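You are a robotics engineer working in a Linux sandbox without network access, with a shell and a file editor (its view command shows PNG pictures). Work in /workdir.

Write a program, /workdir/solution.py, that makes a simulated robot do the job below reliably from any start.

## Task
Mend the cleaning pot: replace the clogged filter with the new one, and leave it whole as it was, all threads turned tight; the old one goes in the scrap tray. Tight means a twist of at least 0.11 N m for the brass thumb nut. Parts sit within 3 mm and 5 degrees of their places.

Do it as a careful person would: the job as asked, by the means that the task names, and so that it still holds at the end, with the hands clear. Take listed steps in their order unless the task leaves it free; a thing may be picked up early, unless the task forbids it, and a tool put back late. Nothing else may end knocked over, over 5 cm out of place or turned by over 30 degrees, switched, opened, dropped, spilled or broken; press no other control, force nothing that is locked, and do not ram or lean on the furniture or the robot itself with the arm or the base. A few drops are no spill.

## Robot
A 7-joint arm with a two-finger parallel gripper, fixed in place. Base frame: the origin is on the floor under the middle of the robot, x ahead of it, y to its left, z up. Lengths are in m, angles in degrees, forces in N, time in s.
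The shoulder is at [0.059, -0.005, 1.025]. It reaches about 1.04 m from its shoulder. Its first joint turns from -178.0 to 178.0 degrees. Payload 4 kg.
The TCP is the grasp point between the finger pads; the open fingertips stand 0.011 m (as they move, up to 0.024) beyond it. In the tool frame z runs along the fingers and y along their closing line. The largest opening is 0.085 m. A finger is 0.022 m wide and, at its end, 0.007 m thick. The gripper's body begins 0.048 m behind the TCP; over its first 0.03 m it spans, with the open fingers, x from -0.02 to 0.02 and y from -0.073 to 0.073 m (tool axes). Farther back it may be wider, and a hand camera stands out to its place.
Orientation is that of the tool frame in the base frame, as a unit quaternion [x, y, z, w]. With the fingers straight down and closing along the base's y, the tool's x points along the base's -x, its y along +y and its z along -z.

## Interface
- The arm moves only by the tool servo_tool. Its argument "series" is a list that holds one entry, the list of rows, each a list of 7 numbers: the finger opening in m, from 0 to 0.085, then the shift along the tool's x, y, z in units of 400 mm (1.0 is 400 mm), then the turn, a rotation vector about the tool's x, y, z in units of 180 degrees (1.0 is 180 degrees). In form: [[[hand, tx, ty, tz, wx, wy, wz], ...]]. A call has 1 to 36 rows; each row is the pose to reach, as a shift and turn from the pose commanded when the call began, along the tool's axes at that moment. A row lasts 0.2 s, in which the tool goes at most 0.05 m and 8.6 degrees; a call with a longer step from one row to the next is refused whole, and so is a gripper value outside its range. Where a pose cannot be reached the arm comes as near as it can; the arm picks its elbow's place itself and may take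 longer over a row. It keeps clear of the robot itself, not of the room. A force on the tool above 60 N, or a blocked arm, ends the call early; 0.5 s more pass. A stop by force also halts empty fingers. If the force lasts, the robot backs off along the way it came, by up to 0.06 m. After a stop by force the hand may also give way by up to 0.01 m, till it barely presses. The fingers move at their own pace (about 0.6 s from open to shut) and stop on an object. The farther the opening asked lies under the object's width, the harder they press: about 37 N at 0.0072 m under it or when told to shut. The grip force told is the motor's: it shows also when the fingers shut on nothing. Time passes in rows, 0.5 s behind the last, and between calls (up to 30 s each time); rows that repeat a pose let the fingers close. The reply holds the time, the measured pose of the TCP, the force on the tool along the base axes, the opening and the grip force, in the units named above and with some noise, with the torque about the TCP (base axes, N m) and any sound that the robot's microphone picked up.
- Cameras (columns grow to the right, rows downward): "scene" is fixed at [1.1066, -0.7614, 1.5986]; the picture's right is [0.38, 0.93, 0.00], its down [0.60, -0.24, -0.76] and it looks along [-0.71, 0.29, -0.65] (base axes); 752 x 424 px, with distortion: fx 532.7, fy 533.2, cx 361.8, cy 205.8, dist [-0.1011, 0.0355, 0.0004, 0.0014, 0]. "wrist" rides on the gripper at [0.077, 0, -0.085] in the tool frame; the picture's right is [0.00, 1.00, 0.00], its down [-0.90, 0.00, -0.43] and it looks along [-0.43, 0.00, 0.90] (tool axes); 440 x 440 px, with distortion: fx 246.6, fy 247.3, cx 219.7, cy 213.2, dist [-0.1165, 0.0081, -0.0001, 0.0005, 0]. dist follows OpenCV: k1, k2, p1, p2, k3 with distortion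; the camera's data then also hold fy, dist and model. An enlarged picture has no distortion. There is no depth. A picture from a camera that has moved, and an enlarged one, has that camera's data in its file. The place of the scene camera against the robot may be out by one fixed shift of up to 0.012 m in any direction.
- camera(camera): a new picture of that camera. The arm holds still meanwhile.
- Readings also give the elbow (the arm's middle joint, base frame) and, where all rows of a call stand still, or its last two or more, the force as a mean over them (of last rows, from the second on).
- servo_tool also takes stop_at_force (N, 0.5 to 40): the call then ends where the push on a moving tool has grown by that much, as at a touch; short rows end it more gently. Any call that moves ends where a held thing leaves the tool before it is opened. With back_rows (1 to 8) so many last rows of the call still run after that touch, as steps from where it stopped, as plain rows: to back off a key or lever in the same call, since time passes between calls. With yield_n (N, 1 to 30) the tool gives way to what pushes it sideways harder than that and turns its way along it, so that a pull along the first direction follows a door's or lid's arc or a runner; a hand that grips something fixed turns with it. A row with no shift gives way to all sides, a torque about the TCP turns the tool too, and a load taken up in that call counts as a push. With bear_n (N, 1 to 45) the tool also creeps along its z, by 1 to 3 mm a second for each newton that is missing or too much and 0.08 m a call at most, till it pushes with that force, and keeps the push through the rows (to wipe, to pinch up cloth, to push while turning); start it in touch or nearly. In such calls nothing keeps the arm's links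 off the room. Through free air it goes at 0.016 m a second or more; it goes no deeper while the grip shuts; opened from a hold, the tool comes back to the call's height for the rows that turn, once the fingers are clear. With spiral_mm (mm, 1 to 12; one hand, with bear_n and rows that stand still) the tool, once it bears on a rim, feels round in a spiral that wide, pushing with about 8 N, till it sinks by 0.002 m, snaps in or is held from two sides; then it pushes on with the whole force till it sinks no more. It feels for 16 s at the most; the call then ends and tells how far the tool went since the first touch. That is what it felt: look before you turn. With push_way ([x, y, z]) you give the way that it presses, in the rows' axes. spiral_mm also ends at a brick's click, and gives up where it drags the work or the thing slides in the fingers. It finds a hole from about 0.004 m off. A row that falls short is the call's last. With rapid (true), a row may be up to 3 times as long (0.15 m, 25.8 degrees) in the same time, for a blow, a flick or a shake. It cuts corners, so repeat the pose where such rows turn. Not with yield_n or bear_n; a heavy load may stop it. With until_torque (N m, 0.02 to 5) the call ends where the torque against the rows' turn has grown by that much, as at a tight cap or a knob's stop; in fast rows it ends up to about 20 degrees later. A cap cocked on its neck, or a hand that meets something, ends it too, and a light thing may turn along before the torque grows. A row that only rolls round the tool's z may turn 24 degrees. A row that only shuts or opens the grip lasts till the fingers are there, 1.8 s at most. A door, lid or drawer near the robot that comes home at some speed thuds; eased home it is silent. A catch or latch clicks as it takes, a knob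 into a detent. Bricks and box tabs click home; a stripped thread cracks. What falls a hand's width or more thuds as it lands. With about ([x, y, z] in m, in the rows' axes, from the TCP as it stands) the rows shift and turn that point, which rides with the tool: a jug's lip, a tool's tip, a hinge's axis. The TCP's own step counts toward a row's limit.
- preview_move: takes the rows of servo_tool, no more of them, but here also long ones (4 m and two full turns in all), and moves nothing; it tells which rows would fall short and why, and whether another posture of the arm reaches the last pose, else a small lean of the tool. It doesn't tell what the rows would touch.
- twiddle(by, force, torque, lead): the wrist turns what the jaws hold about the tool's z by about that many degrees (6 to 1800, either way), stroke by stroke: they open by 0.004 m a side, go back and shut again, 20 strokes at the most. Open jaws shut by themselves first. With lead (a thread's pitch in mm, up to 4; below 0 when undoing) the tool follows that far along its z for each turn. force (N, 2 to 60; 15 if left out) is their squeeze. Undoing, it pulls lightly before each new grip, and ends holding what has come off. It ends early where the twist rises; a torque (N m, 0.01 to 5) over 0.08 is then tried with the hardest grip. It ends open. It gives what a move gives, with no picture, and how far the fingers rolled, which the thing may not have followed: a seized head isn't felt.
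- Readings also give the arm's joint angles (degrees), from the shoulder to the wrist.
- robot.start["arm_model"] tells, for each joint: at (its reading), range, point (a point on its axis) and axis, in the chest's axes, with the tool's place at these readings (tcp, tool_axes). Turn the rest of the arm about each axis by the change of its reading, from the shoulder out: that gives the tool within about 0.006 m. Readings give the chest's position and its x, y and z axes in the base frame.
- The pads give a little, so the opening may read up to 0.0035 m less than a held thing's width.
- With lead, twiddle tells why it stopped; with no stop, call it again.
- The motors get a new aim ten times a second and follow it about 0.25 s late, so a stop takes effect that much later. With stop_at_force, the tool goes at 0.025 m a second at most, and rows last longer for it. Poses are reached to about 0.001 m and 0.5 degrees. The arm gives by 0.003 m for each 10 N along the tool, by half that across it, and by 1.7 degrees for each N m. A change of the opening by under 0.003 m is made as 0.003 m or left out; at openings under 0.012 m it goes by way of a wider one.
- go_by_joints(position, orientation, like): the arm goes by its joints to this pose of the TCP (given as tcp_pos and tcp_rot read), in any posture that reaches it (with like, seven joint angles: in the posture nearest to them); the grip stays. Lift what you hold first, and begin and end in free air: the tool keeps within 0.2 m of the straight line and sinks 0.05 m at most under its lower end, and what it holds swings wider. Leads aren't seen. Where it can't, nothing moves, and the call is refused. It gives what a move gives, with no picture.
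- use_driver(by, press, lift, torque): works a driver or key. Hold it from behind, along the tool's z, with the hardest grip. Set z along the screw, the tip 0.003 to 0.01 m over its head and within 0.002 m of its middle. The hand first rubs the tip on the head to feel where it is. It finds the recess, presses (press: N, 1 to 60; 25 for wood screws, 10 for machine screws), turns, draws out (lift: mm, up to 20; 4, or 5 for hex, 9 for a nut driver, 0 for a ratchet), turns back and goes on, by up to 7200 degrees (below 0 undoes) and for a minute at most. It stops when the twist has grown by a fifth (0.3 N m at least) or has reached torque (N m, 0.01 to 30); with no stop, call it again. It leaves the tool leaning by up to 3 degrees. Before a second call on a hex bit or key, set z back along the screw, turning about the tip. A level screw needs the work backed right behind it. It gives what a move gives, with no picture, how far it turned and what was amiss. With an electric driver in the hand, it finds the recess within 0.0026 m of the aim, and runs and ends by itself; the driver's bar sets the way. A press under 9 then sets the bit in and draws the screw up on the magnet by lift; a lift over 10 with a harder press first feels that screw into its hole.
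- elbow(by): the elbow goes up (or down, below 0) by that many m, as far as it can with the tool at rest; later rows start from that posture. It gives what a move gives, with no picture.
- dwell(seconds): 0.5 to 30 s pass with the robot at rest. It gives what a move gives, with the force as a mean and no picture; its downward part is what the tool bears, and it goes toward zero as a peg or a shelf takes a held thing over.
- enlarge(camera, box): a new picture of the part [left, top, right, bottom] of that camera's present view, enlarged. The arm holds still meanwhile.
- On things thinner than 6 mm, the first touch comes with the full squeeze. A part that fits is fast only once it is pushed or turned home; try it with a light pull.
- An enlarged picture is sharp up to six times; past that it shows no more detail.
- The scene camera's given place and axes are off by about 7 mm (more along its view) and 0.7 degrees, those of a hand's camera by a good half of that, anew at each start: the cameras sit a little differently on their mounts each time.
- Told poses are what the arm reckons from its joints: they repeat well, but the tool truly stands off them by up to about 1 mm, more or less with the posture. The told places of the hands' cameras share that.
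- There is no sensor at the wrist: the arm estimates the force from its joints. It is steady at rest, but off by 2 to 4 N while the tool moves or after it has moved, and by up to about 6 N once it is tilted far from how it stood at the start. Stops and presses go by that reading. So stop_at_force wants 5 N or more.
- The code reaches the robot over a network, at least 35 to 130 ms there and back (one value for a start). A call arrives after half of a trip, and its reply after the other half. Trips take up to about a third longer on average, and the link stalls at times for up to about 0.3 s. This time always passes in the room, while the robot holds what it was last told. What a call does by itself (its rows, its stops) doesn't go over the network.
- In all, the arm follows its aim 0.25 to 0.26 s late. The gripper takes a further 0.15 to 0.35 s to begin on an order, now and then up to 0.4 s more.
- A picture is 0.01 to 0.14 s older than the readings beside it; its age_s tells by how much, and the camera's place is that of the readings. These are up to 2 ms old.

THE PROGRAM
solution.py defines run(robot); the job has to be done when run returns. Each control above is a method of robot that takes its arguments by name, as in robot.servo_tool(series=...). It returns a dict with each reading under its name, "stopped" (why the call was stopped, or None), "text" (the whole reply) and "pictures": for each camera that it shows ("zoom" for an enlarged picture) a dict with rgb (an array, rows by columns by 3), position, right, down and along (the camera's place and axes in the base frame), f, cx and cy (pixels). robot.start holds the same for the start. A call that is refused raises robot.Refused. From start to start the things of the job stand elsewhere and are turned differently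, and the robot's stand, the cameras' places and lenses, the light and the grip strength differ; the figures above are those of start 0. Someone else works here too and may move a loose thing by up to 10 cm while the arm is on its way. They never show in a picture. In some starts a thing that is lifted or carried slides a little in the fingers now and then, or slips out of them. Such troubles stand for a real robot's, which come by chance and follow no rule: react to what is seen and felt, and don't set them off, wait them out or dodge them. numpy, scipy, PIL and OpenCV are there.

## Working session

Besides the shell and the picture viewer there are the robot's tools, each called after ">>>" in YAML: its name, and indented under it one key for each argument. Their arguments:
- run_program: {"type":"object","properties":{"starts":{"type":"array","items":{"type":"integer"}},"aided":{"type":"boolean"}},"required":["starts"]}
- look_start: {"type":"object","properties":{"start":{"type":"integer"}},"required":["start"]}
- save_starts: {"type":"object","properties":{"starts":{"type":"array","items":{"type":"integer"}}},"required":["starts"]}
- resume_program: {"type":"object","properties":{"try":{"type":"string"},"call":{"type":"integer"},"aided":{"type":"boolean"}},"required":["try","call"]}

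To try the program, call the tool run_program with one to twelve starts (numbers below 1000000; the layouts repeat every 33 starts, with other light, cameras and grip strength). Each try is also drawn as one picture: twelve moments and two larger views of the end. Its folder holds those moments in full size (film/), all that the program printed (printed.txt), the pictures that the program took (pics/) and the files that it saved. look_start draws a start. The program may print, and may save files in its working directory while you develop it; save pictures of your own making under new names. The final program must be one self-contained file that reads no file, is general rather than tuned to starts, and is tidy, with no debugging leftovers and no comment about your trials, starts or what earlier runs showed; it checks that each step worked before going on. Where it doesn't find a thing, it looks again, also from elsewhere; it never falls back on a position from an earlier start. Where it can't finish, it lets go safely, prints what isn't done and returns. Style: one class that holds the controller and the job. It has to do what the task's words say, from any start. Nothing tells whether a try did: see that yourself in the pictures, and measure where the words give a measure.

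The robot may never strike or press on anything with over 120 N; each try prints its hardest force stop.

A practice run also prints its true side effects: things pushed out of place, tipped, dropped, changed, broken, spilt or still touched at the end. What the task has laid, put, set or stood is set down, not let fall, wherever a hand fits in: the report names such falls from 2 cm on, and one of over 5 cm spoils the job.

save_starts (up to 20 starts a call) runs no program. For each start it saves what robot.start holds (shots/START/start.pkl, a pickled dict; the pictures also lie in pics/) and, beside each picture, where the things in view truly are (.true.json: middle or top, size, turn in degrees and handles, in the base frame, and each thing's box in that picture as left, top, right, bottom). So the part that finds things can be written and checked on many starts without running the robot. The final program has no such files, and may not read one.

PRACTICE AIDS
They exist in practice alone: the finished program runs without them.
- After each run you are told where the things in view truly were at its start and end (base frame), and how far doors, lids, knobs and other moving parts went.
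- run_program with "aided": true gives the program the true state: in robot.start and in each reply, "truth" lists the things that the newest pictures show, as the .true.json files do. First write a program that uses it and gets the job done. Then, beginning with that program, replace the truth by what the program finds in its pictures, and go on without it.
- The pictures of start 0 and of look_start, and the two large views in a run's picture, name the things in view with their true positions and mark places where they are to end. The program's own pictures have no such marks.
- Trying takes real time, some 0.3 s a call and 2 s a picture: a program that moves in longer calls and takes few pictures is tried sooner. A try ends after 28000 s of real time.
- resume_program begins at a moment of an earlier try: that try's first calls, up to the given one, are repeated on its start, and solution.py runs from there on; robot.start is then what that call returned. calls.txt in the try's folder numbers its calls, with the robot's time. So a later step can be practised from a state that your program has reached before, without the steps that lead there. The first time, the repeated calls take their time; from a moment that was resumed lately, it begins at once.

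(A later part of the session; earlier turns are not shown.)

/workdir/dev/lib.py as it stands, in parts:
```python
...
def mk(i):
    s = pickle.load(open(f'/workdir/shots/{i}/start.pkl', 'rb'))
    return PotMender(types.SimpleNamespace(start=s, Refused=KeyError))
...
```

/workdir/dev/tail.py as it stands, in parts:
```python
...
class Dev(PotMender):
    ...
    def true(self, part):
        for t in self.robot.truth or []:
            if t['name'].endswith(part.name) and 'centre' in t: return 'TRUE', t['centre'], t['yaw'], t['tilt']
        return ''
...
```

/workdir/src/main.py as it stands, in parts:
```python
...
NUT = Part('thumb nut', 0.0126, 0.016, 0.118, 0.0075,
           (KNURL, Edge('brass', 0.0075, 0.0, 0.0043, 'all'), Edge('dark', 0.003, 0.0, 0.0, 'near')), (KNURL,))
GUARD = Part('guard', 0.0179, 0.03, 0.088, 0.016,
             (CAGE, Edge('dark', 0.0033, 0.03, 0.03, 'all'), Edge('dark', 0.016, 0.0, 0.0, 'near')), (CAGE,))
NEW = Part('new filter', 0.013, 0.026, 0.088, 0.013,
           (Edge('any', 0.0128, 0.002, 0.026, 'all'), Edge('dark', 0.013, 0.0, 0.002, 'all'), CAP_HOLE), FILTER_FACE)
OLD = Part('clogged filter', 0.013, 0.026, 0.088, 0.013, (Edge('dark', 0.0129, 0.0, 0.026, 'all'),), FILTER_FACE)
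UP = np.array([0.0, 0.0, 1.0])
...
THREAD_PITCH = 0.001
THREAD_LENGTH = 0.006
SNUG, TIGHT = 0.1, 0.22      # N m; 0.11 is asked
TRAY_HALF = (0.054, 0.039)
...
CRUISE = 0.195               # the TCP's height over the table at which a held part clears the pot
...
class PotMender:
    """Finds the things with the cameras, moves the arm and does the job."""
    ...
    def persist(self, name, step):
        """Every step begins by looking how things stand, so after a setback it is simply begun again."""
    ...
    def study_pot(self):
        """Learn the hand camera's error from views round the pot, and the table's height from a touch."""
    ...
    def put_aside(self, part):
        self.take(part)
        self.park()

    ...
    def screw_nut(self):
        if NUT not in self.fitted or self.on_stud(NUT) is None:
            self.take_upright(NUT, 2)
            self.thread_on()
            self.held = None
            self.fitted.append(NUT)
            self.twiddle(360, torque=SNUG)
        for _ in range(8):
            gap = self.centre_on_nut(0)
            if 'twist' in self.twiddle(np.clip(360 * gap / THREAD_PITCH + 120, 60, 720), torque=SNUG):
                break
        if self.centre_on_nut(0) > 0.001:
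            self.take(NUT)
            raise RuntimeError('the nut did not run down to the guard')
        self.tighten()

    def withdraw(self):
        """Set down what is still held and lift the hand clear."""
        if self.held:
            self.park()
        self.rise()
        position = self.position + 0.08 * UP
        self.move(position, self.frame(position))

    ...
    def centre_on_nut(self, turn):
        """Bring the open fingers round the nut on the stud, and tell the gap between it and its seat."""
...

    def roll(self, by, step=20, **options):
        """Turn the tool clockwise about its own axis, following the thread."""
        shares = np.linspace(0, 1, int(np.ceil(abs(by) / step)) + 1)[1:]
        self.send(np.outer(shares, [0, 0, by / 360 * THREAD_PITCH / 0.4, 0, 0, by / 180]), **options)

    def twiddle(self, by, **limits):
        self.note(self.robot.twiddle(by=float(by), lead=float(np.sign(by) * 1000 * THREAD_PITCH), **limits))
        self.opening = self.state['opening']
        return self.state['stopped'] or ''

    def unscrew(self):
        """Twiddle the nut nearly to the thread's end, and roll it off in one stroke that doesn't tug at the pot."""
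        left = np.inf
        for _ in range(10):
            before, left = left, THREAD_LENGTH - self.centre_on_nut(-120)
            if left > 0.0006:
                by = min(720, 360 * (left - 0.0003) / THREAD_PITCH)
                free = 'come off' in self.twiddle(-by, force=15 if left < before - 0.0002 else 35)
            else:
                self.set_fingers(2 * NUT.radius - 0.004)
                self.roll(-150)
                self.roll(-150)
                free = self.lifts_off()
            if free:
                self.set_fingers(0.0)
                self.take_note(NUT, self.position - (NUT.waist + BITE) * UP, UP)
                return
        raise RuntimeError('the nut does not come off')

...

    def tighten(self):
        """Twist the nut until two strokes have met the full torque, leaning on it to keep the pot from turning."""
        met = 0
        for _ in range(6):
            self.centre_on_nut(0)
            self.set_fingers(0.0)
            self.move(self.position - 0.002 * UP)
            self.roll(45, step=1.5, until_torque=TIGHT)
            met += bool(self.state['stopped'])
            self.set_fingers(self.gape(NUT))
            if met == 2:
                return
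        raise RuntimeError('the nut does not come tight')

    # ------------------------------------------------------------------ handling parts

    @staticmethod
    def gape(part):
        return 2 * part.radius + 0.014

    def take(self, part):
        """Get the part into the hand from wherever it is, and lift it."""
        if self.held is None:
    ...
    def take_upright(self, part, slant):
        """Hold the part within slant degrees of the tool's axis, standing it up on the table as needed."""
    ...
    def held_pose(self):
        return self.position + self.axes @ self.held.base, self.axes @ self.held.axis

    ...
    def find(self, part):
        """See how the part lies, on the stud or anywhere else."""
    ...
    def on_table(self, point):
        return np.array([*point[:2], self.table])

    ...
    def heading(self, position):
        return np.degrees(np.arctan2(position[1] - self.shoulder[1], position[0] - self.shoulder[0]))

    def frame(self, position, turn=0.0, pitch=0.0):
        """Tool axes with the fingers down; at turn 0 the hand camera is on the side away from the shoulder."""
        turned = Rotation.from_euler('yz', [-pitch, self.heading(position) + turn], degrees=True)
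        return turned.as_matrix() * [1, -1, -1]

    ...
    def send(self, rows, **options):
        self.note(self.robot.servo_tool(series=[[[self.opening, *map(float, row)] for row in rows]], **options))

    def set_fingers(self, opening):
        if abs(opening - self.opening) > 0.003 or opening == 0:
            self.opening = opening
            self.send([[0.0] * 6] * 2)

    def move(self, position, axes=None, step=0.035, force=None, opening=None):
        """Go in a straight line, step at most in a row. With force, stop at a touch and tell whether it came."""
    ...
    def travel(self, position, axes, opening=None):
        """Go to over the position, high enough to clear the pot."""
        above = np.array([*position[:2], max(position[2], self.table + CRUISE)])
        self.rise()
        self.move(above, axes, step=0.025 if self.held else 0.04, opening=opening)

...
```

```bash
cd /workdir && cat > dev/exp3.py <<'EOF'

def rel(m):
    m.robot.camera(camera='wrist')
    T = {t['name']: t for t in m.robot.truth}
    n, p = T['brass thumb nut'], T['cleaning pot']
    return 'past %.0f pot %.0f' % ((p['yaw'] - n['yaw'] + 180) % 360 - 180, p['yaw'])
def tz(m, n=10):
    v = [m.robot.dwell(seconds=0.5)['ft_torque'][2] for _ in range(n)]
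    return 'Tz %.3f sd %.3f' % (np.mean(v), np.std(v))
def undo(m, by):
    m.centre_on_nut(0); m.set_fingers(0.0); m.move(m.position - 0.002 * UP); PotMender.roll(m, -by, step=5); m.set_fingers(m.gape(NUT)); m.centre_on_nut(0)
def job(m):
    m.study_pot()
    undo(m, 30); m.p('X undone', rel(m), tz(m))
    m.set_fingers(0.0); m.move(m.position - 0.003 * UP); m.p('X gripped', rel(m), tz(m))
    for k in range(17):
        PotMender.roll(m, 4, step=2); m.p('X step', k, rel(m), tz(m))
    m.set_fingers(m.gape(NUT)); m.p('X open', rel(m), tz(m))
    undo(m, 90); m.p('X undone', rel(m))
    for tq in (0.1, 0.1, 0.1, 0.2, 0.2):
        r = PotMender.twiddle(m, 200, torque=tq); m.p('X twiddle', tq, m.state.get('fingers rolled'), r, rel(m))
        undo(m, 70)
    for tq, step in ((0.22, 1.5), (0.3, 1.5), (0.3, 3), (0.4, 1.5)):
        m.set_fingers(0.0); m.move(m.position - 0.003 * UP); PotMender.roll(m, 45, step=9)
        for k in range(2):
            PotMender.roll(m, 45, step=step, until_torque=tq); m.p('X until', tq, step, m.state['stopped'], rel(m))
            if m.state['stopped']: break
        m.set_fingers(m.gape(NUT)); undo(m, 75)
EOF
cat src/main.py dev/tail.py dev/exp3.py > solution.py; sed -n '/roll -150/,/STEP take the guard/p' runs/018_start3/log.txt | cut -c1-220;  sed -n '/STEP fit the new/,/OFFSET/p' runs/018_start3/log.txt runs/018_start18/log.txt | cut -c1-220
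```

```text
 260.3   roll -150 -150.2 None j7 -8.4 F [0.9, 0.3, 0.1] T [0.15, 0.46, 0.19] 
 263.1   roll -150 -150.1 None j7 113.6 F [1.9, -0.9, -1.5] T [0.18, 0.35, -0.07] 
 265.5   fit 24 lifts_off<unscrew<take<put_aside d [-0.39 -0.13 -0.15] q 0.69
 267.0   held thumb nut [ 0.02 -0.15 26.5 ] [-0.    0.01 -1.  ] 0.0263
Setback (take the thumb nut off): the thumb nut slipped out of the fingers
 279.2   recognise 26 thumb nut [ 324.8 -408.1  740. ] None ('TRUE', [0.563, -0.373, 0.748], -13.0, 0)
 282.9   recognise 29 thumb nut [ 562.8 -376.1  740. ] (array([ 563.44, -375.21,  740.  ]), array([0., 0., 1.]), 'q 0.99') ('TRUE', [0.563, -0.373, 0.748], -13.0, 0)
 287.1   recognise 30 thumb nut [ 563.44 -375.21  740.  ] (array([ 563.7 , -373.07,  740.  ]), array([0., 0., 1.]), 'q 1.00') ('TRUE', [0.563, -0.373, 0.748], -13.0, 0)
 287.1   plan [ 563.7  -373.07  766.5 ] turn 0 lean [ 0. -0.  0.]
 295.0   fit 31 grasp<take<put_aside d [0.16 0.41 0.  ] q 1.00
 296.6   settle grasp<take<put_aside [0.26 0.14 0.  ] 1.6s
 297.9   held thumb nut [ 0.02  0.56 26.5 ] [-0.   -0.01 -1.  ] 0.0263
 303.4   fit 34 check_hold<set_down<park<put_aside d [ 0.1   1.13 -0.12] q 0.93
 303.4   fit 34 check_hold<set_down<park<put_aside d [0.15 1.08 0.  ] q 0.93
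 303.4   held thumb nut [-0.8  -0.16 26.49] [-0.   -0.01 -1.  ] 0.0263
 310.8   stop move<set_down<park<put_aside [0.3241, -0.4083, 0.7663] [0.8, 0.2, -0.8] stopped in row 11: the force on the tool []
 313.3 STEP take the guard off real 524
 377.1 STEP fit the new filter real 622
 381.0   recognise 47 new filter [ 310.86 -539.24  740.  ] (array([ 310.8 , -539.24,  740.  ]), array([0., 0., 1.]), 'q 0.97') ('TRUE', [0.311, -0.539, 0.753], -97.0, 0)
 381.0   plan [ 310.8  -539.24  772.  ] turn 0 lean [ 0. -0.  0.]
 388.4   fit 48 grasp<take<take_upright<fit_on d [ 3.22 10.18  0.  ] q 0.04
Setback (fit the new filter): the new filter is no longer where it was
 392.1   recognise 49 new filter [ 310.8  -539.24  740.  ] None ('TRUE', [0.407, -0.545, 0.753], -94.0, 0)
 392.1   recognise 51 new filter [ 392.8  -549.24  740.  ] (array([ 396.81, -545.99,  740.  ]), array([0., 0., 1.]), 'q 0.79') ('TRUE', [0.407, -0.545, 0.753], -94.0, 0)
 392.1   recognise 52 new filter [ 164.8  -445.24  740.  ] (array([ 147.04, -443.51,  752.58]), array([ 0.45,  0.89, -0.01]), 'q 0.67') ('TRUE', [0.407, -0.545, 0.753], -94.0, 0)
 392.1   recognise 53 new filter [ 106.8  -471.24  740.  ] None ('TRUE', [0.407, -0.545, 0.753], -94.0, 0)
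 398.9   recognise 54 new filter [ 396.81 -545.99  740.  ] (array([ 407.39, -544.83,  740.  ]), array([0., 0., 1.]), 'q 0.96') ('TRUE', [0.407, -0.545, 0.753], -94.0, 0)
 398.9   plan [ 407.39 -544.83  772.  ] turn 0 lean [ 0. -0.  0.]
 406.0   fit 55 grasp<take<take_upright<fit_on d [-0.12  0.57  0.  ] q 0.95
 407.7   settle grasp<take<take_upright<fit_on [-0.13 -0.27 -0.4 ] 1.7s
 409.1   held new filter [ 0.03  0.02 32.5 ] [ 0.    0.01 -1.  ] 0.0252
 415.9   fit 56 track_pot<hover_with_part<hover<thread_on d [-0.09 -0.1   0.  ] q 0.89
 415.9   fit 56 check_hold<hover_with_part<hover<thread_on d [ 0.8  -0.3   2.55] q 0.89
 415.9   held new filter [ 0.52 -0.68 29.95] [ 0.    0.01 -1.  ] 0.0252
 415.9   OFFSET 13.161001965289147
 377.8 STEP fit the new filter real 638
 381.7   recognise 42 new filter [ 375.04 -620.5   740.  ] (array([ 374.81, -620.86,  740.  ]), array([0., 0., 1.]), 'q 0.97') ('TRUE', [0.375, -0.62, 0.753], -79.0, 0)
 381.7   plan [ 374.81 -620.86  772.  ] turn 0 lean [ 0. -0.  0.]
 388.9   fit 43 grasp<take<take_upright<fit_on d [-11.79   5.71   0.  ] q 0.04
Setback (fit the new filter): the new filter is no longer where it was
 392.3   recognise 44 new filter [ 374.81 -620.86  740.  ] None ('TRUE', [0.318, -0.612, 0.753], -73.0, 0)
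 392.3   recognise 46 new filter [ 314.81 -620.86  740.  ] (array([ 304.21, -622.6 ,  740.  ]), array([0., 0., 1.]), 'q 1.00') ('TRUE', [0.318, -0.612, 0.753], -73.0, 0)
 392.3   recognise 47 new filter [ 252.81 -616.86  740.  ] None ('TRUE', [0.318, -0.612, 0.753], -73.0, 0)
 392.3   recognise 48 new filter [  40.81 -574.86  740.  ] None ('TRUE', [0.318, -0.612, 0.753], -73.0, 0)
 398.7   recognise 49 new filter [ 304.21 -622.6   740.  ] (array([ 317.54, -613.53,  740.  ]), array([0., 0., 1.]), 'q 0.99') ('TRUE', [0.318, -0.612, 0.753], -73.0, 0)
 398.7   plan [ 317.54 -613.53  772.  ] turn 0 lean [ 0. -0.  0.]
 406.2   fit 50 grasp<take<take_upright<fit_on d [-0.4   0.42  0.  ] q 0.97
 406.2   settle grasp<take<take_upright<fit_on [-0.15  0.18  0.5 ] 0.0s
 407.6   held new filter [-0.11  0.14 31.4 ] [-0. -0. -1.] 0.0255
 412.8   fit 51 track_pot<hover_with_part<hover<thread_on d [0.44 0.04 0.  ] q 0.95
 412.8   fit 51 check_hold<hover_with_part<hover<thread_on d [-0.27  0.48 -0.08] q 0.96
 412.8   fit 51 check_hold<hover_with_part<hover<thread_on d [-0.27  0.42  0.  ] q 0.96
 412.8   held new filter [-0.57  0.32 31.4 ] [-0. -0. -1.] 0.0255
 412.8   OFFSET 175.5445804241589
```

>>> run_program:
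  starts: [3,7,18]
  aided: true

```text
start 3: the program ran to its end; ended at 621 s after 495 calls; force stops 0; side effects: none; picture: runs/019_start3/film.png
truly, at the start (base frame, m): cleaning pot middle [0.156, -0.368, 0.803], turned 131.0 degrees; new filter middle [0.311, -0.539, 0.753], turned -97.0 degrees; blue filter guard middle [0.153, -0.366, 0.843], turned 131.0 degrees; brass thumb nut middle [0.153, -0.366, 0.866], turned 131.0 degrees; scrap tray top [0.021, -0.528, 0.744], turned -174.0 degrees; scrap tray middle [0.021, -0.528, 0.749], turned -174.0 degrees
truly, at the end (base frame, m): cleaning pot middle [0.154, -0.367, 0.803], turned 16.0 degrees; new filter middle [0.311, -0.539, 0.753], turned -97.0 degrees; blue filter guard middle [0.158, -0.367, 0.843], turned 16.0 degrees; brass thumb nut middle [0.157, -0.367, 0.866], turned 43.0 degrees; clogged filter middle [0.158, -0.367, 0.841], turned 17.0 degrees; scrap tray top [0.021, -0.528, 0.744], turned -174.0 degrees; scrap tray middle [0.021, -0.528, 0.749], turned -174.0 degrees

start 7: the program ran to its end; ended at 599 s after 502 calls; force stops 0; side effects: none; picture: runs/019_start7/film.png
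truly, at the start (base frame, m): cleaning pot middle [0.174, -0.594, 0.803], turned -159.0 degrees; new filter middle [0.317, -0.643, 0.753], turned -70.0 degrees; blue filter guard middle [0.17, -0.596, 0.843], turned -159.0 degrees; brass thumb nut middle [0.17, -0.596, 0.866], turned -159.0 degrees; clogged filter middle [0.17, -0.596, 0.841], turned -159.0 degrees; scrap tray top [0.01, -0.62, 0.744], turned 161.0 degrees
truly, at the end (base frame, m): cleaning pot middle [0.176, -0.596, 0.803], turned -161.0 degrees; new filter middle [0.317, -0.643, 0.753], turned -70.0 degrees; blue filter guard middle [0.173, -0.597, 0.843], turned -161.0 degrees; brass thumb nut middle [0.172, -0.597, 0.866], turned -99.0 degrees; clogged filter middle [0.173, -0.597, 0.841], turned -160.0 degrees; scrap tray top [0.01, -0.62, 0.744], turned 161.0 degrees; scrap tray middle [0.01, -0.62, 0.749], turned 161.0 degrees

start 18: the program ran to its end; ended at 604 s after 490 calls; force stops 0; side effects: none; picture: runs/019_start18/film.png
truly, at the start (base frame, m): cleaning pot middle [0.195, -0.684, 0.803], turned 166.0 degrees; new filter middle [0.375, -0.62, 0.753], turned -79.0 degrees; blue filter guard middle [0.192, -0.683, 0.843], turned 166.0 degrees; brass thumb nut middle [0.192, -0.683, 0.866], turned 166.0 degrees; scrap tray top [0.065, -0.638, 0.744], turned -180.0 degrees
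truly, at the end (base frame, m): cleaning pot middle [0.192, -0.685, 0.803], turned 171.0 degrees; new filter middle [0.375, -0.62, 0.753], turned -79.0 degrees; blue filter guard middle [0.188, -0.684, 0.843], turned 171.0 degrees; brass thumb nut middle [0.189, -0.684, 0.866], turned 144.0 degrees; clogged filter middle [0.188, -0.684, 0.841], turned 170.0 degrees; scrap tray top [0.065, -0.638, 0.744], turned -180.0 degrees; scrap tray middle [0.065, -0.638, 0.749], turned -180.0 degrees
```

```bash
cd /workdir; for s in 3 7 18; do echo == $s; grep -E " X |Traceback|Error" runs/019_start$s/log.txt | sed -e 's/; the commanded.*measured one//' | cut -c1-170; done
```

```text
== 3
  54.6 X undone past -30 pot 131 Tz 0.050 sd 0.006
  67.5 X gripped past -29 pot 131 Tz 0.099 sd 0.008
  79.2 X step 0 past -25 pot 131 Tz -0.021 sd 0.005
  90.7 X step 1 past -21 pot 131 Tz 0.040 sd 0.009
 102.2 X step 2 past -17 pot 131 Tz -0.051 sd 0.005
 113.8 X step 3 past -12 pot 131 Tz -0.101 sd 0.009
 125.3 X step 4 past -8 pot 131 Tz -0.048 sd 0.009
 136.9 X step 5 past -4 pot 131 Tz 0.003 sd 0.006
 148.4 X step 6 past -1 pot 131 Tz 0.076 sd 0.005
 160.0 X step 7 past 4 pot 131 Tz 0.018 sd 0.012
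 171.5 X step 8 past 8 pot 131 Tz 0.023 sd 0.010
 183.1 X step 9 past 11 pot 130 Tz 0.077 sd 0.017
 194.7 X step 10 past 14 pot 130 Tz 0.062 sd 0.017
 206.2 X step 11 past 17 pot 130 Tz 0.091 sd 0.018
 217.8 X step 12 past 17 pot 130 Tz 0.122 sd 0.017
 229.5 X step 13 past 17 pot 130 Tz 0.107 sd 0.025
 241.0 X step 14 past 17 pot 130 Tz -0.009 sd 0.025
 252.8 X step 15 past 17 pot 130 Tz 0.055 sd 0.024
 264.3 X step 16 past 18 pot 130 Tz 0.138 sd 0.054
 276.7 X open past 18 pot 130 Tz 0.093 sd 0.005
 312.3 X undone past -73 pot 130
 326.9 X twiddle 0.1 71.0 the twist at the wrist rose to the torque asked for past 5 pot 130
 360.3 X twiddle 0.1 60.0 the twist at the wrist rose to the torque asked for past 19 pot 130
 393.0 X twiddle 0.1 41.0 the twist at the wrist rose to the torque asked for past 5 pot 131
 424.5 X twiddle 0.2 71.0 the twist at the wrist rose to the torque asked for past 19 pot 130
 459.6 X twiddle 0.2 200.0  past 25 pot 21
 493.4 X until 0.22 1.5 stopped in row 30: the torque grew by the amount asked past 21 pot 22
 525.2 X until 0.3 1.5 stopped in row 26: the torque grew by the amount asked past 14 pot 22
 552.3 X until 0.3 3 None past 19 pot 21
 553.6 X until 0.3 3 stopped in row 3: the torque grew by the amount asked past 24 pot 21
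 589.9 X until 0.4 1.5 None past 19 pot 21
 598.9 X until 0.4 1.5 None past 27 pot 16
== 7
  55.8 X undone past -30 pot -159 Tz 0.037 sd 0.008
  68.3 X gripped past -30 pot -159 Tz -0.025 sd 0.008
  79.9 X step 0 past -27 pot -159 Tz 0.006 sd 0.010
  91.3 X step 1 past -23 pot -159 Tz 0.047 sd 0.016
 102.8 X step 2 past -20 pot -159 Tz 0.006 sd 0.013
 114.2 X step 3 past -17 pot -159 Tz 0.074 sd 0.014
 125.7 X step 4 past -13 pot -159 Tz -0.102 sd 0.010
 137.1 X step 5 past -9 pot -159 Tz -0.131 sd 0.019
 148.5 X step 6 past -6 pot -159 Tz -0.064 sd 0.017
 160.0 X step 7 past -2 pot -159 Tz 0.007 sd 0.010
 171.4 X step 8 past 2 pot -159 Tz 0.019 sd 0.017
 182.8 X step 9 past 6 pot -159 Tz 0.036 sd 0.012
 194.3 X step 10 past 10 pot -159 Tz 0.008 sd 0.010
 205.7 X step 11 past 14 pot -159 Tz 0.039 sd 0.016
 217.2 X step 12 past 17 pot -159 Tz 0.092 sd 0.017
 228.6 X step 13 past 20 pot -159 Tz 0.111 sd 0.036
 240.1 X step 14 past 23 pot -159 Tz 0.120 sd 0.029
 251.5 X step 15 past 26 pot -159 Tz 0.021 sd 0.045
 262.9 X step 16 past 29 pot -160 Tz 0.230 sd 0.058
 274.8 X open past 29 pot -160 Tz 0.161 sd 0.005
 305.3 X undone past -59 pot -157
 319.1 X twiddle 0.1 61.0 the twist at the wrist rose to the torque asked for past 7 pot -157
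 355.5 X twiddle 0.1 61.0 the twist at the wrist rose to the torque asked for past 6 pot -157
 388.1 X twiddle 0.1 71.0 the twist at the wrist rose to the torque asked for past 10 pot -157
 424.0 X twiddle 0.2 71.0 the twist at the wrist rose to the torque asked for past 16 pot -157
 459.9 X twiddle 0.2 71.0 the twist at the wrist rose to the torque asked for past 15 pot -162
 487.1 X until 0.22 1.5 stopped in row 15: the torque grew by the amount asked past 17 pot -161
 514.7 X until 0.3 1.5 stopped in row 8: the torque grew by the amount asked past 3 pot -161
 544.2 X until 0.3 3 stopped in row 14: the torque grew by the amount asked past 11 pot -161
 577.6 X until 0.4 1.5 stopped in row 23: the torque grew by the amount asked past 13 pot -161
== 18
  54.8 X undone past -30 pot 166 Tz 0.156 sd 0.005
  67.5 X gripped past -30 pot 166 Tz 0.120 sd 0.000
  79.0 X step 0 past -26 pot 166 Tz 0.118 sd 0.007
  90.4 X step 1 past -22 pot 166 Tz 0.074 sd 0.005
 101.8 X step 2 past -19 pot 166 Tz 0.124 sd 0.005
 113.2 X step 3 past -15 pot 166 Tz 0.133 sd 0.006
 124.6 X step 4 past -11 pot 166 Tz 0.054 sd 0.007
 136.1 X step 5 past -7 pot 166 Tz 0.050 sd 0.008
 147.5 X step 6 past -4 pot 166 Tz -0.014 sd 0.011
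 158.9 X step 7 past 0 pot 166 Tz 0.084 sd 0.009
 170.4 X step 8 past 2 pot 166 Tz 0.042 sd 0.010
 181.8 X step 9 past 2 pot 166 Tz 0.089 sd 0.013
 193.2 X step 10 past 5 pot 166 Tz -0.008 sd 0.022
 204.6 X step 11 past 9 pot 166 Tz 0.151 sd 0.015
 216.1 X step 12 past 13 pot 166 Tz 0.178 sd 0.027
 227.5 X step 13 past 16 pot 166 Tz 0.147 sd 0.032
 239.0 X step 14 past 19 pot 166 Tz 0.100 sd 0.038
 250.5 X step 15 past 22 pot 166 Tz 0.103 sd 0.019
 261.9 X step 16 past 24 pot 166 Tz 0.138 sd 0.026
 273.7 X open past 23 pot 165 Tz 0.073 sd 0.005
 307.6 X undone past -35 pot 169
 321.0 X twiddle 0.1 32.0 the twist at the wrist rose to the torque asked for past 4 pot 169
 352.5 X twiddle 0.1 61.0 the twist at the wrist rose to the torque asked for past 4 pot 169
 384.8 X twiddle 0.1 61.0 the twist at the wrist rose to the torque asked for past 5 pot 169
 419.4 X twiddle 0.2 72.0 the twist at the wrist rose to the torque asked for past 18 pot 169
 454.1 X twiddle 0.2 81.0 the twist at the wrist rose to the torque asked for past 17 pot 167
 480.6 X until 0.22 1.5 stopped in row 7: the torque grew by the amount asked past 8 pot 168
 514.5 X until 0.3 1.5 stopped in row 29: the torque grew by the amount asked past 18 pot 168
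 543.1 X until 0.3 3 stopped in row 15: the torque grew by the amount asked past 19 pot 168
 575.5 X until 0.4 1.5 None past 19 pot 167
 582.1 X until 0.4 1.5 None past 29 pot 161
```

```bash
cd /workdir && python - <<'EOF'
s = open('src/main.py').read()
def rep(a, b, new):
    global s
    i = s.index(a); j = s.index(b, i)
    s = s[:i] + new + s[j:]
def sub(a, b):
    global s
    assert s.count(a) == 1, (a, s.count(a))
    s = s.replace(a, b)
sub("SNUG, TIGHT = 0.1, 0.22      # N m; 0.11 is asked", "SNUG, TIGHT = 0.1, 0.16      # N m: over the 0.11 asked, and under what turns the pot on the table")
rep("        for _ in range(8):\n            gap = self.centre_on_nut(0)", "    def withdraw(self):", '''        for _ in range(10):
            by = np.clip(360 * self.centre_on_nut(0) / THREAD_PITCH + 120, 60, 720)
            if 'twist' in self.twiddle(by, torque=SNUG) and self.centre_on_nut(0) < 0.001 and self.tighten():
                return
        self.take(NUT)
        raise RuntimeError('the nut does not come tight on the guard')

''')
rep("    def tighten(self):", "    # ------------------------------------------------------------------ handling parts", '''    def tighten(self):
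        """Turn the snug nut on, leaning on it to keep the pot still; tell whether it then bears the full twist."""
        self.set_fingers(0.0)
        self.move(self.position - 0.002 * UP)
        self.roll(16, step=2)
        self.set_fingers(self.gape(NUT))
        self.centre_on_nut(0)
        return 'twist' in self.twiddle(12, torque=TIGHT)

''')
sub("def roll(self, by, step=20, **options):", "def roll(self, by, step=20):")
sub("0, 0, by / 180]), **options)", "0, 0, by / 180]))")
open('src/main.py', 'w').write(s)
EOF
sed -n 60,260p src/main.py
```

```text
        self.eye = {key: np.array(wrist[key]) @ self.axes for key in ('right', 'down', 'along')}
        self.eye['position'] = (wrist['position'] - self.position) @ self.axes
        self.mount = np.zeros(6)
        self.table = TABLE_HEIGHT
        self.pot = self.tray = self.held = None
        self.tray_turn = 0.0
        self.fitted = [OLD, GUARD, NUT]
        self.places = {}

    # ------------------------------------------------------------------ the job

    def mend(self):
        steps = [('measure the pot', self.study_pot),
                 ('find the scrap tray', self.find_tray),
                 ('find the new filter', lambda: self.find(NEW)),
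                 ('take the thumb nut off', lambda: self.put_aside(NUT)),
                 ('take the guard off', lambda: self.put_aside(GUARD)),
                 ('put the clogged filter in the scrap tray', self.scrap_filter),
                 ('fit the new filter', lambda: self.fit_on(NEW)),
                 ('fit the guard', lambda: self.fit_on(GUARD)),
                 ('screw the thumb nut tight', self.screw_nut)]
        for index, (name, step) in enumerate(steps):
            if not self.persist(name, step):
                self.persist('let go', self.withdraw)
                print('Not done: ' + '; '.join(name for name, _ in steps[index:]) + '.')
                return
        self.persist('clear the hand', self.withdraw)
        print('The pot is mended and the clogged filter lies in the scrap tray.')

    def persist(self, name, step):
        """Every step begins by looking how things stand, so after a setback it is simply begun again."""
        for _ in range(ATTEMPTS):
            try:
                step()
                return True
            except (RuntimeError, self.robot.Refused) as setback:
                print(f'Setback ({name}): {setback}')
        return False

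    def study_pot(self):
        """Learn the hand camera's error from views round the pot, and the table's height from a touch."""
        self.mount, self.table = np.zeros(6), TABLE_HEIGHT
        self.find_pot()
        views = [self.view_pot(CRUISE, turn) for turn in (110, -110, 0)]
        self.learn_mount(views)
        top = self.pot + (NUT.seat + NUT.height + FINGERTIP) * UP
        self.move(top + 0.02 * UP, self.frame(top), opening=0.0)
        touched = self.move(top - 0.01 * UP, step=0.002, force=6)
        self.table += self.position[2] - top[2]
        self.move(self.position + 0.015 * UP)
        if not touched:
            raise RuntimeError('the nut was not under the fingers')
        self.set_fingers(self.gape(NUT))
        self.learn_mount(views)
        views += [self.view_pot(NUT.seat + NUT.waist + BITE + 0.002, turn) for turn in (0, 110)]
        self.learn_mount(views)

    def view_pot(self, height, turn):
        position = self.pot + height * UP
        if self.move(position, self.frame(position, turn), force=10 if self.position[2] > position[2] + 0.01 else None):
            raise RuntimeError('the hand met something over the pot')
        picture = self.look(self.pot + 0.105 * UP, 0.06)
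        seen = self.fit(picture, self.stack(), self.pot, reach=0.025, lift=0.015)
        if seen.quality < 0.6:
            raise RuntimeError('the pot is no longer where it was')
        return seen

    def put_aside(self, part):
        self.take(part)
        self.park()

    def scrap_filter(self):
        self.take(OLD)
        self.find_tray()
        if not self.set_down([self.tray + TRAY_FLOOR * UP]):
            raise RuntimeError('the hand does not fit into the tray')
        self.find(OLD)
        if np.any(np.abs((self.places[OLD] - self.tray) @ self.tray_axes()) > TRAY_HALF):
            raise RuntimeError('the clogged filter is not in the tray')

    def fit_on(self, part):
        if part not in self.fitted or self.on_stud(part) is None:
            self.take_upright(part, 20)
            self.thread_on()
            self.release()
            self.fitted.append(part)
        seen = self.on_stud(part)
        if seen is None or abs(seen.base[2] - self.table - part.seat) > 0.002:
            if seen is not None:
                self.take(part)
            raise RuntimeError(f'the {part.name} is not on its seat')

    def screw_nut(self):
        if NUT not in self.fitted or self.on_stud(NUT) is None:
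            self.take_upright(NUT, 2)
            self.thread_on()
            self.held = None
            self.fitted.append(NUT)
            self.twiddle(360, torque=SNUG)
        for _ in range(10):
            by = np.clip(360 * self.centre_on_nut(0) / THREAD_PITCH + 120, 60, 720)
            if 'twist' in self.twiddle(by, torque=SNUG) and self.centre_on_nut(0) < 0.001 and self.tighten():
                return
        self.take(NUT)
        raise RuntimeError('the nut does not come tight on the guard')

    def withdraw(self):
        """Set down what is still held and lift the hand clear."""
        if self.held:
            self.park()
        self.rise()
        position = self.position + 0.08 * UP
        self.move(position, self.frame(position))

    # ------------------------------------------------------------------ the nut on its thread

    def centre_on_nut(self, turn):
        """Bring the open fingers round the nut on the stud, and tell the gap between it and its seat."""
        for _ in range(4):
            seen = self.on_stud(NUT)
            if seen is None:
                raise RuntimeError('the nut is not on the stud')
            target = seen.base + (NUT.waist + BITE) * UP
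            axes = self.frame(target, turn)
            self.set_fingers(self.gape(NUT))
            if np.linalg.norm(target - self.position) > 0.008:
                self.approach(target, axes)
            elif axes[:, 0] @ self.axes[:, 0] < 0.95:
                self.move(target, axes)
            else:
                self.settle(target, axes)
                return seen.base[2] - self.table - NUT.seat
        raise RuntimeError('the pot does not stay in place')

    def roll(self, by, step=20):
        """Turn the tool clockwise about its own axis, following the thread."""
        shares = np.linspace(0, 1, int(np.ceil(abs(by) / step)) + 1)[1:]
        self.send(np.outer(shares, [0, 0, by / 360 * THREAD_PITCH / 0.4, 0, 0, by / 180]))

    def twiddle(self, by, **limits):
        self.note(self.robot.twiddle(by=float(by), lead=float(np.sign(by) * 1000 * THREAD_PITCH), **limits))
        self.opening = self.state['opening']
        return self.state['stopped'] or ''

    def unscrew(self):
        """Twiddle the nut nearly to the thread's end, and roll it off in one stroke that doesn't tug at the pot."""
        left = np.inf
        for _ in range(10):
            before, left = left, THREAD_LENGTH - self.centre_on_nut(-120)
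            if left > 0.0006:
                by = min(720, 360 * (left - 0.0003) / THREAD_PITCH)
                free = 'come off' in self.twiddle(-by, force=15 if left < before - 0.0002 else 35)
            else:
                self.set_fingers(2 * NUT.radius - 0.004)
                self.roll(-150)
                self.roll(-150)
                free = self.lifts_off()
            if free:
                self.set_fingers(0.0)
                self.take_note(NUT, self.position - (NUT.waist + BITE) * UP, UP)
                return
        raise RuntimeError('the nut does not come off')

    def lifts_off(self):
        """Raise the gripped nut a little, and see that the pot stays down."""
        start = self.position
        self.move(start + 0.007 * UP, step=0.002)
        picture = self.look(self.pot + 0.11 * UP, 0.055)
        pot = self.fit(picture, self.stack(with_nut=False), self.pot, reach=0.003, lift=0.008)
        if pot.quality > 0.35 and pot.base[2] < self.table + 0.002:
            return True
        self.move(start, step=0.002)
        return False

    def tighten(self):
        """Turn the snug nut on, leaning on it to keep the pot still; tell whether it then bears the full twist."""
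        self.set_fingers(0.0)
        self.move(self.position - 0.002 * UP)
        self.roll(16, step=2)
        self.set_fingers(self.gape(NUT))
        self.centre_on_nut(0)
        return 'twist' in self.twiddle(12, torque=TIGHT)

    # ------------------------------------------------------------------ handling parts

    @staticmethod
    def gape(part):
        return 2 * part.radius + 0.014

    def take(self, part):
        """Get the part into the hand from wherever it is, and lift it."""
        if self.held is None:
            seen = self.find(part)
            if part is NUT and part in self.fitted:
                self.unscrew()
            else:
                self.grasp(part, seen)
        if part in self.fitted:
            self.fitted.remove(part)
            self.move(self.position + (STUD_TOP + 0.005 - self.held_height()) * UP, step=0.01)
        self.rise()
```

```bash
cd /workdir && cat > dev/exp4.py <<'EOF'

def quick_unscrew(self):
    for k in range(7):
        if k % 3 == 0: self.centre_on_nut(-120)
        self.set_fingers(0.021); PotMender.roll(self, -150); PotMender.roll(self, -150); self.set_fingers(0.036)
        self.send([[0, 0, 0, 0, 0, j * 20 / 180] for j in range(1, 8)] + [[0, 0, 0, 0, 0, 150 / 180]]); self.send([[0, 0, 0, 0, 0, j * 20 / 180] for j in range(1, 8)] + [[0, 0, 0, 0, 0, 150 / 180]])
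    PotMender.unscrew(self)
Dev.unscrew = quick_unscrew
def drop(m, rng, tilt, near):
    part = m.held.part
    a = m.heading(m.pot) + 180 + rng.uniform(-120, 120); d = np.array([np.cos(np.radians(a)), np.sin(np.radians(a)), 0])
    p = m.pot + d * rng.uniform(*near) + CRUISE * UP
    m.travel(p, m.frame(p, 0, tilt))
    m.held = None; m.opening = 0.05
    v = rng.uniform(0, 0.02)
    m.send([[*(d * v * k) @ m.axes / 0.4, 0, 0, 0] for k in range(1, 5)])
    m.places[part] = m.on_table(m.position); m.state = m.robot.dwell(seconds=3)
    m.robot.camera(camera='scene')
    m.p('X drop', part.name, 'from pot %.3f' % np.linalg.norm((p - m.pot)[:2]), 'tilt %.0f' % tilt, m.true(part), 'pot', m.pot)
def job(m):
    seed = int(abs(m.robot.start['pictures']['scene']['position'][0]) * 1e5) + SALT; rng = np.random.default_rng(seed)
    part = PARTS[seed % len(PARTS)]
    for name, step in [('pot', m.study_pot), ('tray', m.find_tray), ('new', lambda: m.find(NEW))]: m.persist(name, step)
    if part is not NEW:
        m.persist('nut', lambda: m.take(NUT))
    if part in (GUARD, OLD):
        m.persist('nut', lambda: m.put_aside(NUT))
    if part is OLD:
        m.persist('guard', lambda: m.put_aside(GUARD))
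    m.persist('take', lambda: m.take(part))
    while m.state['clock'] < LIMIT:
        t = m.state['clock']
        drop(m, rng, rng.choice([0, 0, 20, 40]), (0.0, 0.2) if part is not NEW else (0.04, 0.2))
        ok = m.persist('recover', (lambda: m.take(OLD)) if part is OLD else (lambda: m.take_upright(part, 2 if part is NUT else 20)))
        m.robot.camera(camera='wrist')
        m.p('X result', ok, '%.0fs' % (m.state['clock'] - t), m.true(part), m.held and m.held_pose())
        if not ok: break
EOF
(cat src/main.py dev/tail.py dev/exp4.py; echo "SALT = 0; LIMIT = 560; PARTS = [NUT, GUARD, NEW]") > solution.py; cd dev; python -c "
from lib import *
for i in range(33): print(i, int(abs(mk(i).robot.start['pictures']['scene']['position'][0]) * 1e5) % 3, end=' | ')"
```

```text
0 2 | 1 0 | 2 1 | 3 2 | 4 0 | 5 0 | 6 2 | 7 0 | 8 1 | 9 2 | 10 2 | 11 1 | 12 0 | 13 0 | 14 0 | 15 0 | 16 0 | 17 1 | 18 1 | 19 1 | 20 1 | 21 2 | 22 1 | 23 2 | 24 0 | 25 0 | 26 1 | 27 0 | 28 0 | 29 1 | 30 1 | 31 1 | 32 0 | 
```

>>> run_program:
  starts: [1,5,13,17,19,22,6,10,23]
  aided: true

```text
start 1: the program ran to its end; ended at 351 s after 220 calls; force stops 0; side effects: none; picture: runs/020_start1/film.png
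truly, at the start (base frame, m): cleaning pot middle [0.29, -0.44, 0.803], turned -173.0 degrees; new filter middle [0.401, -0.489, 0.753], turned -83.0 degrees; blue filter guard middle [0.287, -0.44, 0.843], turned -173.0 degrees; brass thumb nut middle [0.287, -0.44, 0.866], turned -173.0 degrees; clogged filter middle [0.287, -0.44, 0.841], turned -173.0 degrees; scrap tray top [0.121, -0.494, 0.744], turned -178.0 degrees
truly, at the end (base frame, m): cleaning pot middle [0.293, -0.44, 0.803], turned -122.0 degrees; new filter middle [0.401, -0.489, 0.753], turned -83.0 degrees; blue filter guard middle [0.291, -0.443, 0.843], turned -122.0 degrees; brass thumb nut middle [0.269, -0.586, 0.748], turned 6.0 degrees; clogged filter middle [0.291, -0.443, 0.841], turned -123.0 degrees; scrap tray top [0.121, -0.494, 0.744], turned -178.0 degrees; scrap tray middle [0.121, -0.494, 0.749], turned -178.0 degrees
Setback (recover): the thumb nut is no longer where it was
Setback (recover): the thumb nut is no longer where it was
Setback (recover): the thumb nut is no longer where it was
Setback (recover): the thumb nut is no longer where it was
Setback (recover): the thumb nut is no longer where it was
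Setback (recover): the thumb nut is no longer where it was
Setback (recover): the thumb nut is no longer where it was
Setback (recover): the thumb nut is no longer where it was

start 5: the program ran to its end; ended at 359 s after 203 calls; force stops 0; side effects: none; picture: runs/020_start5/film.png
truly, at the start (base frame, m): cleaning pot middle [0.154, -0.651, 0.803], turned 149.0 degrees; new filter middle [0.344, -0.641, 0.753], turned -99.0 degrees; blue filter guard middle [0.151, -0.65, 0.843], turned 149.0 degrees; brass thumb nut middle [0.151, -0.65, 0.866], turned 149.0 degrees; scrap tray top [0.015, -0.638, 0.744], turned 180.0 degrees
truly, at the end (base frame, m): cleaning pot middle [0.154, -0.651, 0.803], turned 150.0 degrees; new filter middle [0.344, -0.641, 0.753], turned -99.0 degrees; blue filter guard middle [0.151, -0.648, 0.843], turned 150.0 degrees; brass thumb nut middle [0.077, -0.7, 0.748], turned 24.0 degrees; clogged filter middle [0.151, -0.649, 0.841], turned 150.0 degrees; scrap tray top [0.015, -0.64, 0.744], turned 178.0 degrees; scrap tray middle [0.015, -0.64, 0.749], turned 178.0 degrees
Setback (recover): the hand met something on its way down
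Setback (recover): the hand met something on its way down
Setback (recover): the hand met something on its way down
Setback (recover): the hand met something on its way down
Setback (recover): the hand met something on its way down
Setback (recover): the hand met something on its way down
Setback (recover): the hand met something on its way down
Setback (recover): the thumb nut is no longer where it was

start 13: the program ran to its end; ended at 540 s after 431 calls; force stops 0; side effects: filter nut on the floor; picture: runs/020_start13/film.png
truly, at the start (base frame, m): cleaning pot middle [0.288, -0.536, 0.803], turned 168.0 degrees; new filter middle [0.382, -0.539, 0.753], turned -89.0 degrees; blue filter guard middle [0.285, -0.536, 0.843], turned 168.0 degrees; brass thumb nut middle [0.285, -0.536, 0.866], turned 168.0 degrees; clogged filter middle [0.285, -0.536, 0.841], turned 168.0 degrees; scrap tray top [0.068, -0.503, 0.744], turned 178.0 degrees
truly, at the end (base frame, m): cleaning pot middle [0.288, -0.535, 0.803], turned 168.0 degrees; new filter middle [0.382, -0.539, 0.753], turned -89.0 degrees; blue filter guard middle [0.285, -0.534, 0.843], turned 168.0 degrees; scrap tray top [0.068, -0.503, 0.744], turned 178.0 degrees; scrap tray middle [0.068, -0.503, 0.749], turned 178.0 degrees
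Setback (recover): the thumb nut is nowhere to be seen
Setback (recover): the thumb nut is nowhere to be seen
Setback (recover): the thumb nut is nowhere to be seen
Setback (recover): the thumb nut is nowhere to be seen
Setback (recover): the thumb nut is nowhere to be seen
Setback (recover): the thumb nut is nowhere to be seen
Setback (recover): the thumb nut is nowhere to be seen
Setback (recover): the thumb nut is nowhere to be seen

start 17: the program ran to its end; ended at 577 s after 431 calls; force stops 0; side effects: filter guard on the floor; picture: runs/020_start17/film.png
truly, at the start (base frame, m): cleaning pot middle [0.312, -0.546, 0.803], turned 163.0 degrees; new filter middle [0.378, -0.646, 0.753], turned -101.0 degrees; blue filter guard middle [0.309, -0.545, 0.843], turned 163.0 degrees; brass thumb nut middle [0.309, -0.545, 0.866], turned 163.0 degrees; clogged filter middle [0.309, -0.545, 0.841], turned 163.0 degrees; scrap tray top [0.072, -0.656, 0.744], turned -155.0 degrees
truly, at the end (base frame, m): cleaning pot middle [0.312, -0.546, 0.803], turned 163.0 degrees; new filter middle [0.378, -0.646, 0.753], turned -101.0 degrees; brass thumb nut middle [0.144, -0.488, 0.748], turned -155.0 degrees; clogged filter middle [0.309, -0.545, 0.841], turned 162.0 degrees; scrap tray top [0.072, -0.656, 0.744], turned -155.0 degrees; scrap tray middle [0.072, -0.656, 0.749], turned -155.0 degrees
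Setback (recover): the guard is nowhere to be seen
Setback (recover): the guard is nowhere to be seen
Setback (recover): the guard is nowhere to be seen
Setback (recover): the guard is nowhere to be seen
Setback (recover): the guard is nowhere to be seen
Setback (recover): the guard is nowhere to be seen
Setback (recover): the guard is nowhere to be seen
Setback (recover): the guard is nowhere to be seen

start 19: the program ran to its end; ended at 627 s after 397 calls; force stops 0; side effects: filter guard is still touched; picture: runs/020_start19/film.png
truly, at the start (base frame, m): cleaning pot middle [0.246, -0.547, 0.803], turned -173.0 degrees; new filter middle [0.44, -0.553, 0.753], turned -97.0 degrees; blue filter guard middle [0.242, -0.547, 0.843], turned -173.0 degrees; brass thumb nut middle [0.242, -0.547, 0.866], turned -173.0 degrees; clogged filter middle [0.242, -0.547, 0.841], turned -173.0 degrees; scrap tray top [0.111, -0.525, 0.744], turned -179.0 degrees
truly, at the end (base frame, m): cleaning pot middle [0.245, -0.548, 0.803], turned -170.0 degrees; new filter middle [0.44, -0.553, 0.753], turned -97.0 degrees; blue filter guard middle [0.38, -0.442, 0.915], turned -159.0 degrees; brass thumb nut middle [0.199, -0.38, 0.748], turned -115.0 degrees; clogged filter middle [0.242, -0.549, 0.841], turned -170.0 degrees; scrap tray top [0.111, -0.525, 0.744], turned -179.0 degrees; scrap tray middle [0.111, -0.525, 0.749], turned -179.0 degrees
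Setback (recover): the guard is no longer where it was
Setback (recover): the guard is no longer where it was
Setback (recover): the guard is no longer where it was
Setback (recover): the guard is no longer where it was

start 22: the program ran to its end; ended at 662 s after 430 calls; force stops 0; side effects: filter guard is still touched; picture: runs/020_start22/film.png
truly, at the start (base frame, m): cleaning pot middle [0.295, -0.63, 0.803], turned -145.0 degrees; new filter middle [0.441, -0.637, 0.753], turned -98.0 degrees; blue filter guard middle [0.292, -0.632, 0.843], turned -145.0 degrees; brass thumb nut middle [0.292, -0.632, 0.866], turned -145.0 degrees; scrap tray top [0.114, -0.591, 0.744], turned -176.0 degrees
truly, at the end (base frame, m): cleaning pot middle [0.295, -0.631, 0.803], turned -144.0 degrees; new filter middle [0.441, -0.637, 0.753], turned -98.0 degrees; blue filter guard middle [0.375, -0.478, 0.916], turned 95.0 degrees; brass thumb nut middle [0.25, -0.463, 0.748], turned -82.0 degrees; clogged filter middle [0.293, -0.633, 0.841], turned -142.0 degrees; scrap tray top [0.114, -0.591, 0.744], turned -176.0 degrees; scrap tray middle [0.114, -0.591, 0.749], turned -176.0 degrees
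Setback (recover): the guard is no longer where it was
Setback (recover): the arm stopped short: out of reach
Setback (recover): the guard will not stand upright

start 6: the program ran to its end; ended at 255 s after 187 calls; force stops 0; side effects: new filter is still touched; picture: runs/020_start6/film.png
truly, at the start (base frame, m): cleaning pot middle [0.282, -0.546, 0.803], turned 180.0 degrees; new filter middle [0.429, -0.655, 0.753], turned -95.0 degrees; blue filter guard middle [0.279, -0.546, 0.843], turned 180.0 degrees; brass thumb nut middle [0.279, -0.546, 0.866], turned 180.0 degrees; scrap tray top [0.12, -0.596, 0.744], turned -174.0 degrees
truly, at the end (base frame, m): cleaning pot middle [0.282, -0.546, 0.803], turned 180.0 degrees; new filter middle [0.104, -0.495, 0.899], turned 16.0 degrees; blue filter guard middle [0.279, -0.546, 0.843], turned 180.0 degrees; brass thumb nut middle [0.279, -0.546, 0.866], turned 180.0 degrees; scrap tray top [0.12, -0.596, 0.744], turned -174.0 degrees; scrap tray middle [0.12, -0.596, 0.749], turned -174.0 degrees
Setback (recover): the new filter slipped out of the fingers
Setback (recover): the arm stopped short: out of reach
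Setback (recover): the arm stopped short: out of reach
Setback (recover): the arm stopped short: out of reach
Setback (recover): the arm stopped short: out of reach
Setback (recover): the arm stopped short: out of reach
Setback (recover): the arm stopped short: out of reach
Setback (recover): the arm stopped short: out of reach
Setback (recover): the arm stopped short: out of reach

start 10: the program ran to its end; ended at 273 s after 172 calls; force stops 0; side effects: none; picture: runs/020_start10/film.png
truly, at the start (base frame, m): cleaning pot middle [0.332, -0.445, 0.803], turned -177.0 degrees; new filter middle [0.354, -0.588, 0.753], turned -95.0 degrees; blue filter guard middle [0.329, -0.445, 0.843], turned -177.0 degrees; brass thumb nut middle [0.329, -0.445, 0.866], turned -177.0 degrees; clogged filter middle [0.329, -0.445, 0.841], turned -177.0 degrees; scrap tray top [0.063, -0.543, 0.744], turned -160.0 degrees
truly, at the end (base frame, m): cleaning pot middle [0.332, -0.445, 0.803], turned -177.0 degrees; new filter middle [0.224, -0.596, 0.753], turned 92.0 degrees; blue filter guard middle [0.329, -0.445, 0.843], turned -177.0 degrees; brass thumb nut middle [0.329, -0.445, 0.866], turned -177.0 degrees; clogged filter middle [0.329, -0.445, 0.841], turned -177.0 degrees; scrap tray middle [0.063, -0.543, 0.749], turned -160.0 degrees
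Setback (recover): the new filter is no longer where it was
Setback (recover): the new filter is no longer where it was
Setback (recover): the new filter is no longer where it was
Setback (recover): the new filter is no longer where it was
Setback (recover): the new filter is no longer where it was
Setback (recover): the new filter is no longer where it was
Setback (recover): the new filter is no longer where it was
Setback (recover): the new filter is no longer where it was

start 23: the program ran to its end; ended at 500 s after 336 calls; force stops 0; side effects: none; picture: runs/020_start23/film.png
truly, at the start (base frame, m): cleaning pot middle [0.318, -0.591, 0.803], turned 143.0 degrees; new filter middle [0.465, -0.651, 0.753], turned -64.0 degrees; blue filter guard middle [0.315, -0.589, 0.843], turned 143.0 degrees; brass thumb nut middle [0.315, -0.589, 0.866], turned 143.0 degrees; clogged filter middle [0.315, -0.589, 0.841], turned 143.0 degrees
truly, at the end (base frame, m): cleaning pot middle [0.318, -0.591, 0.803], turned 144.0 degrees; new filter middle [0.453, -0.483, 0.753], turned 130.0 degrees; blue filter guard middle [0.315, -0.589, 0.843], turned 144.0 degrees; brass thumb nut middle [0.315, -0.589, 0.866], turned 144.0 degrees; clogged filter middle [0.315, -0.589, 0.841], turned 144.0 degrees; scrap tray middle [0.168, -0.591, 0.749], turned 177.0 degrees
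Setback (recover): the new filter is no longer where it was
Setback (recover): the new filter is no longer where it was
Setback (recover): the new filter is no longer where it was
Setback (recover): the new filter slipped out of the fingers
Setback (recover): the new filter is no longer where it was
Setback (recover): the new filter is no longer where it was
Setback (recover): the new filter is no longer where it was
Setback (recover): the new filter is no longer where it was
Setback (recover): the new filter is no longer where it was
Setback (recover): the new filter is no longer where it was
```

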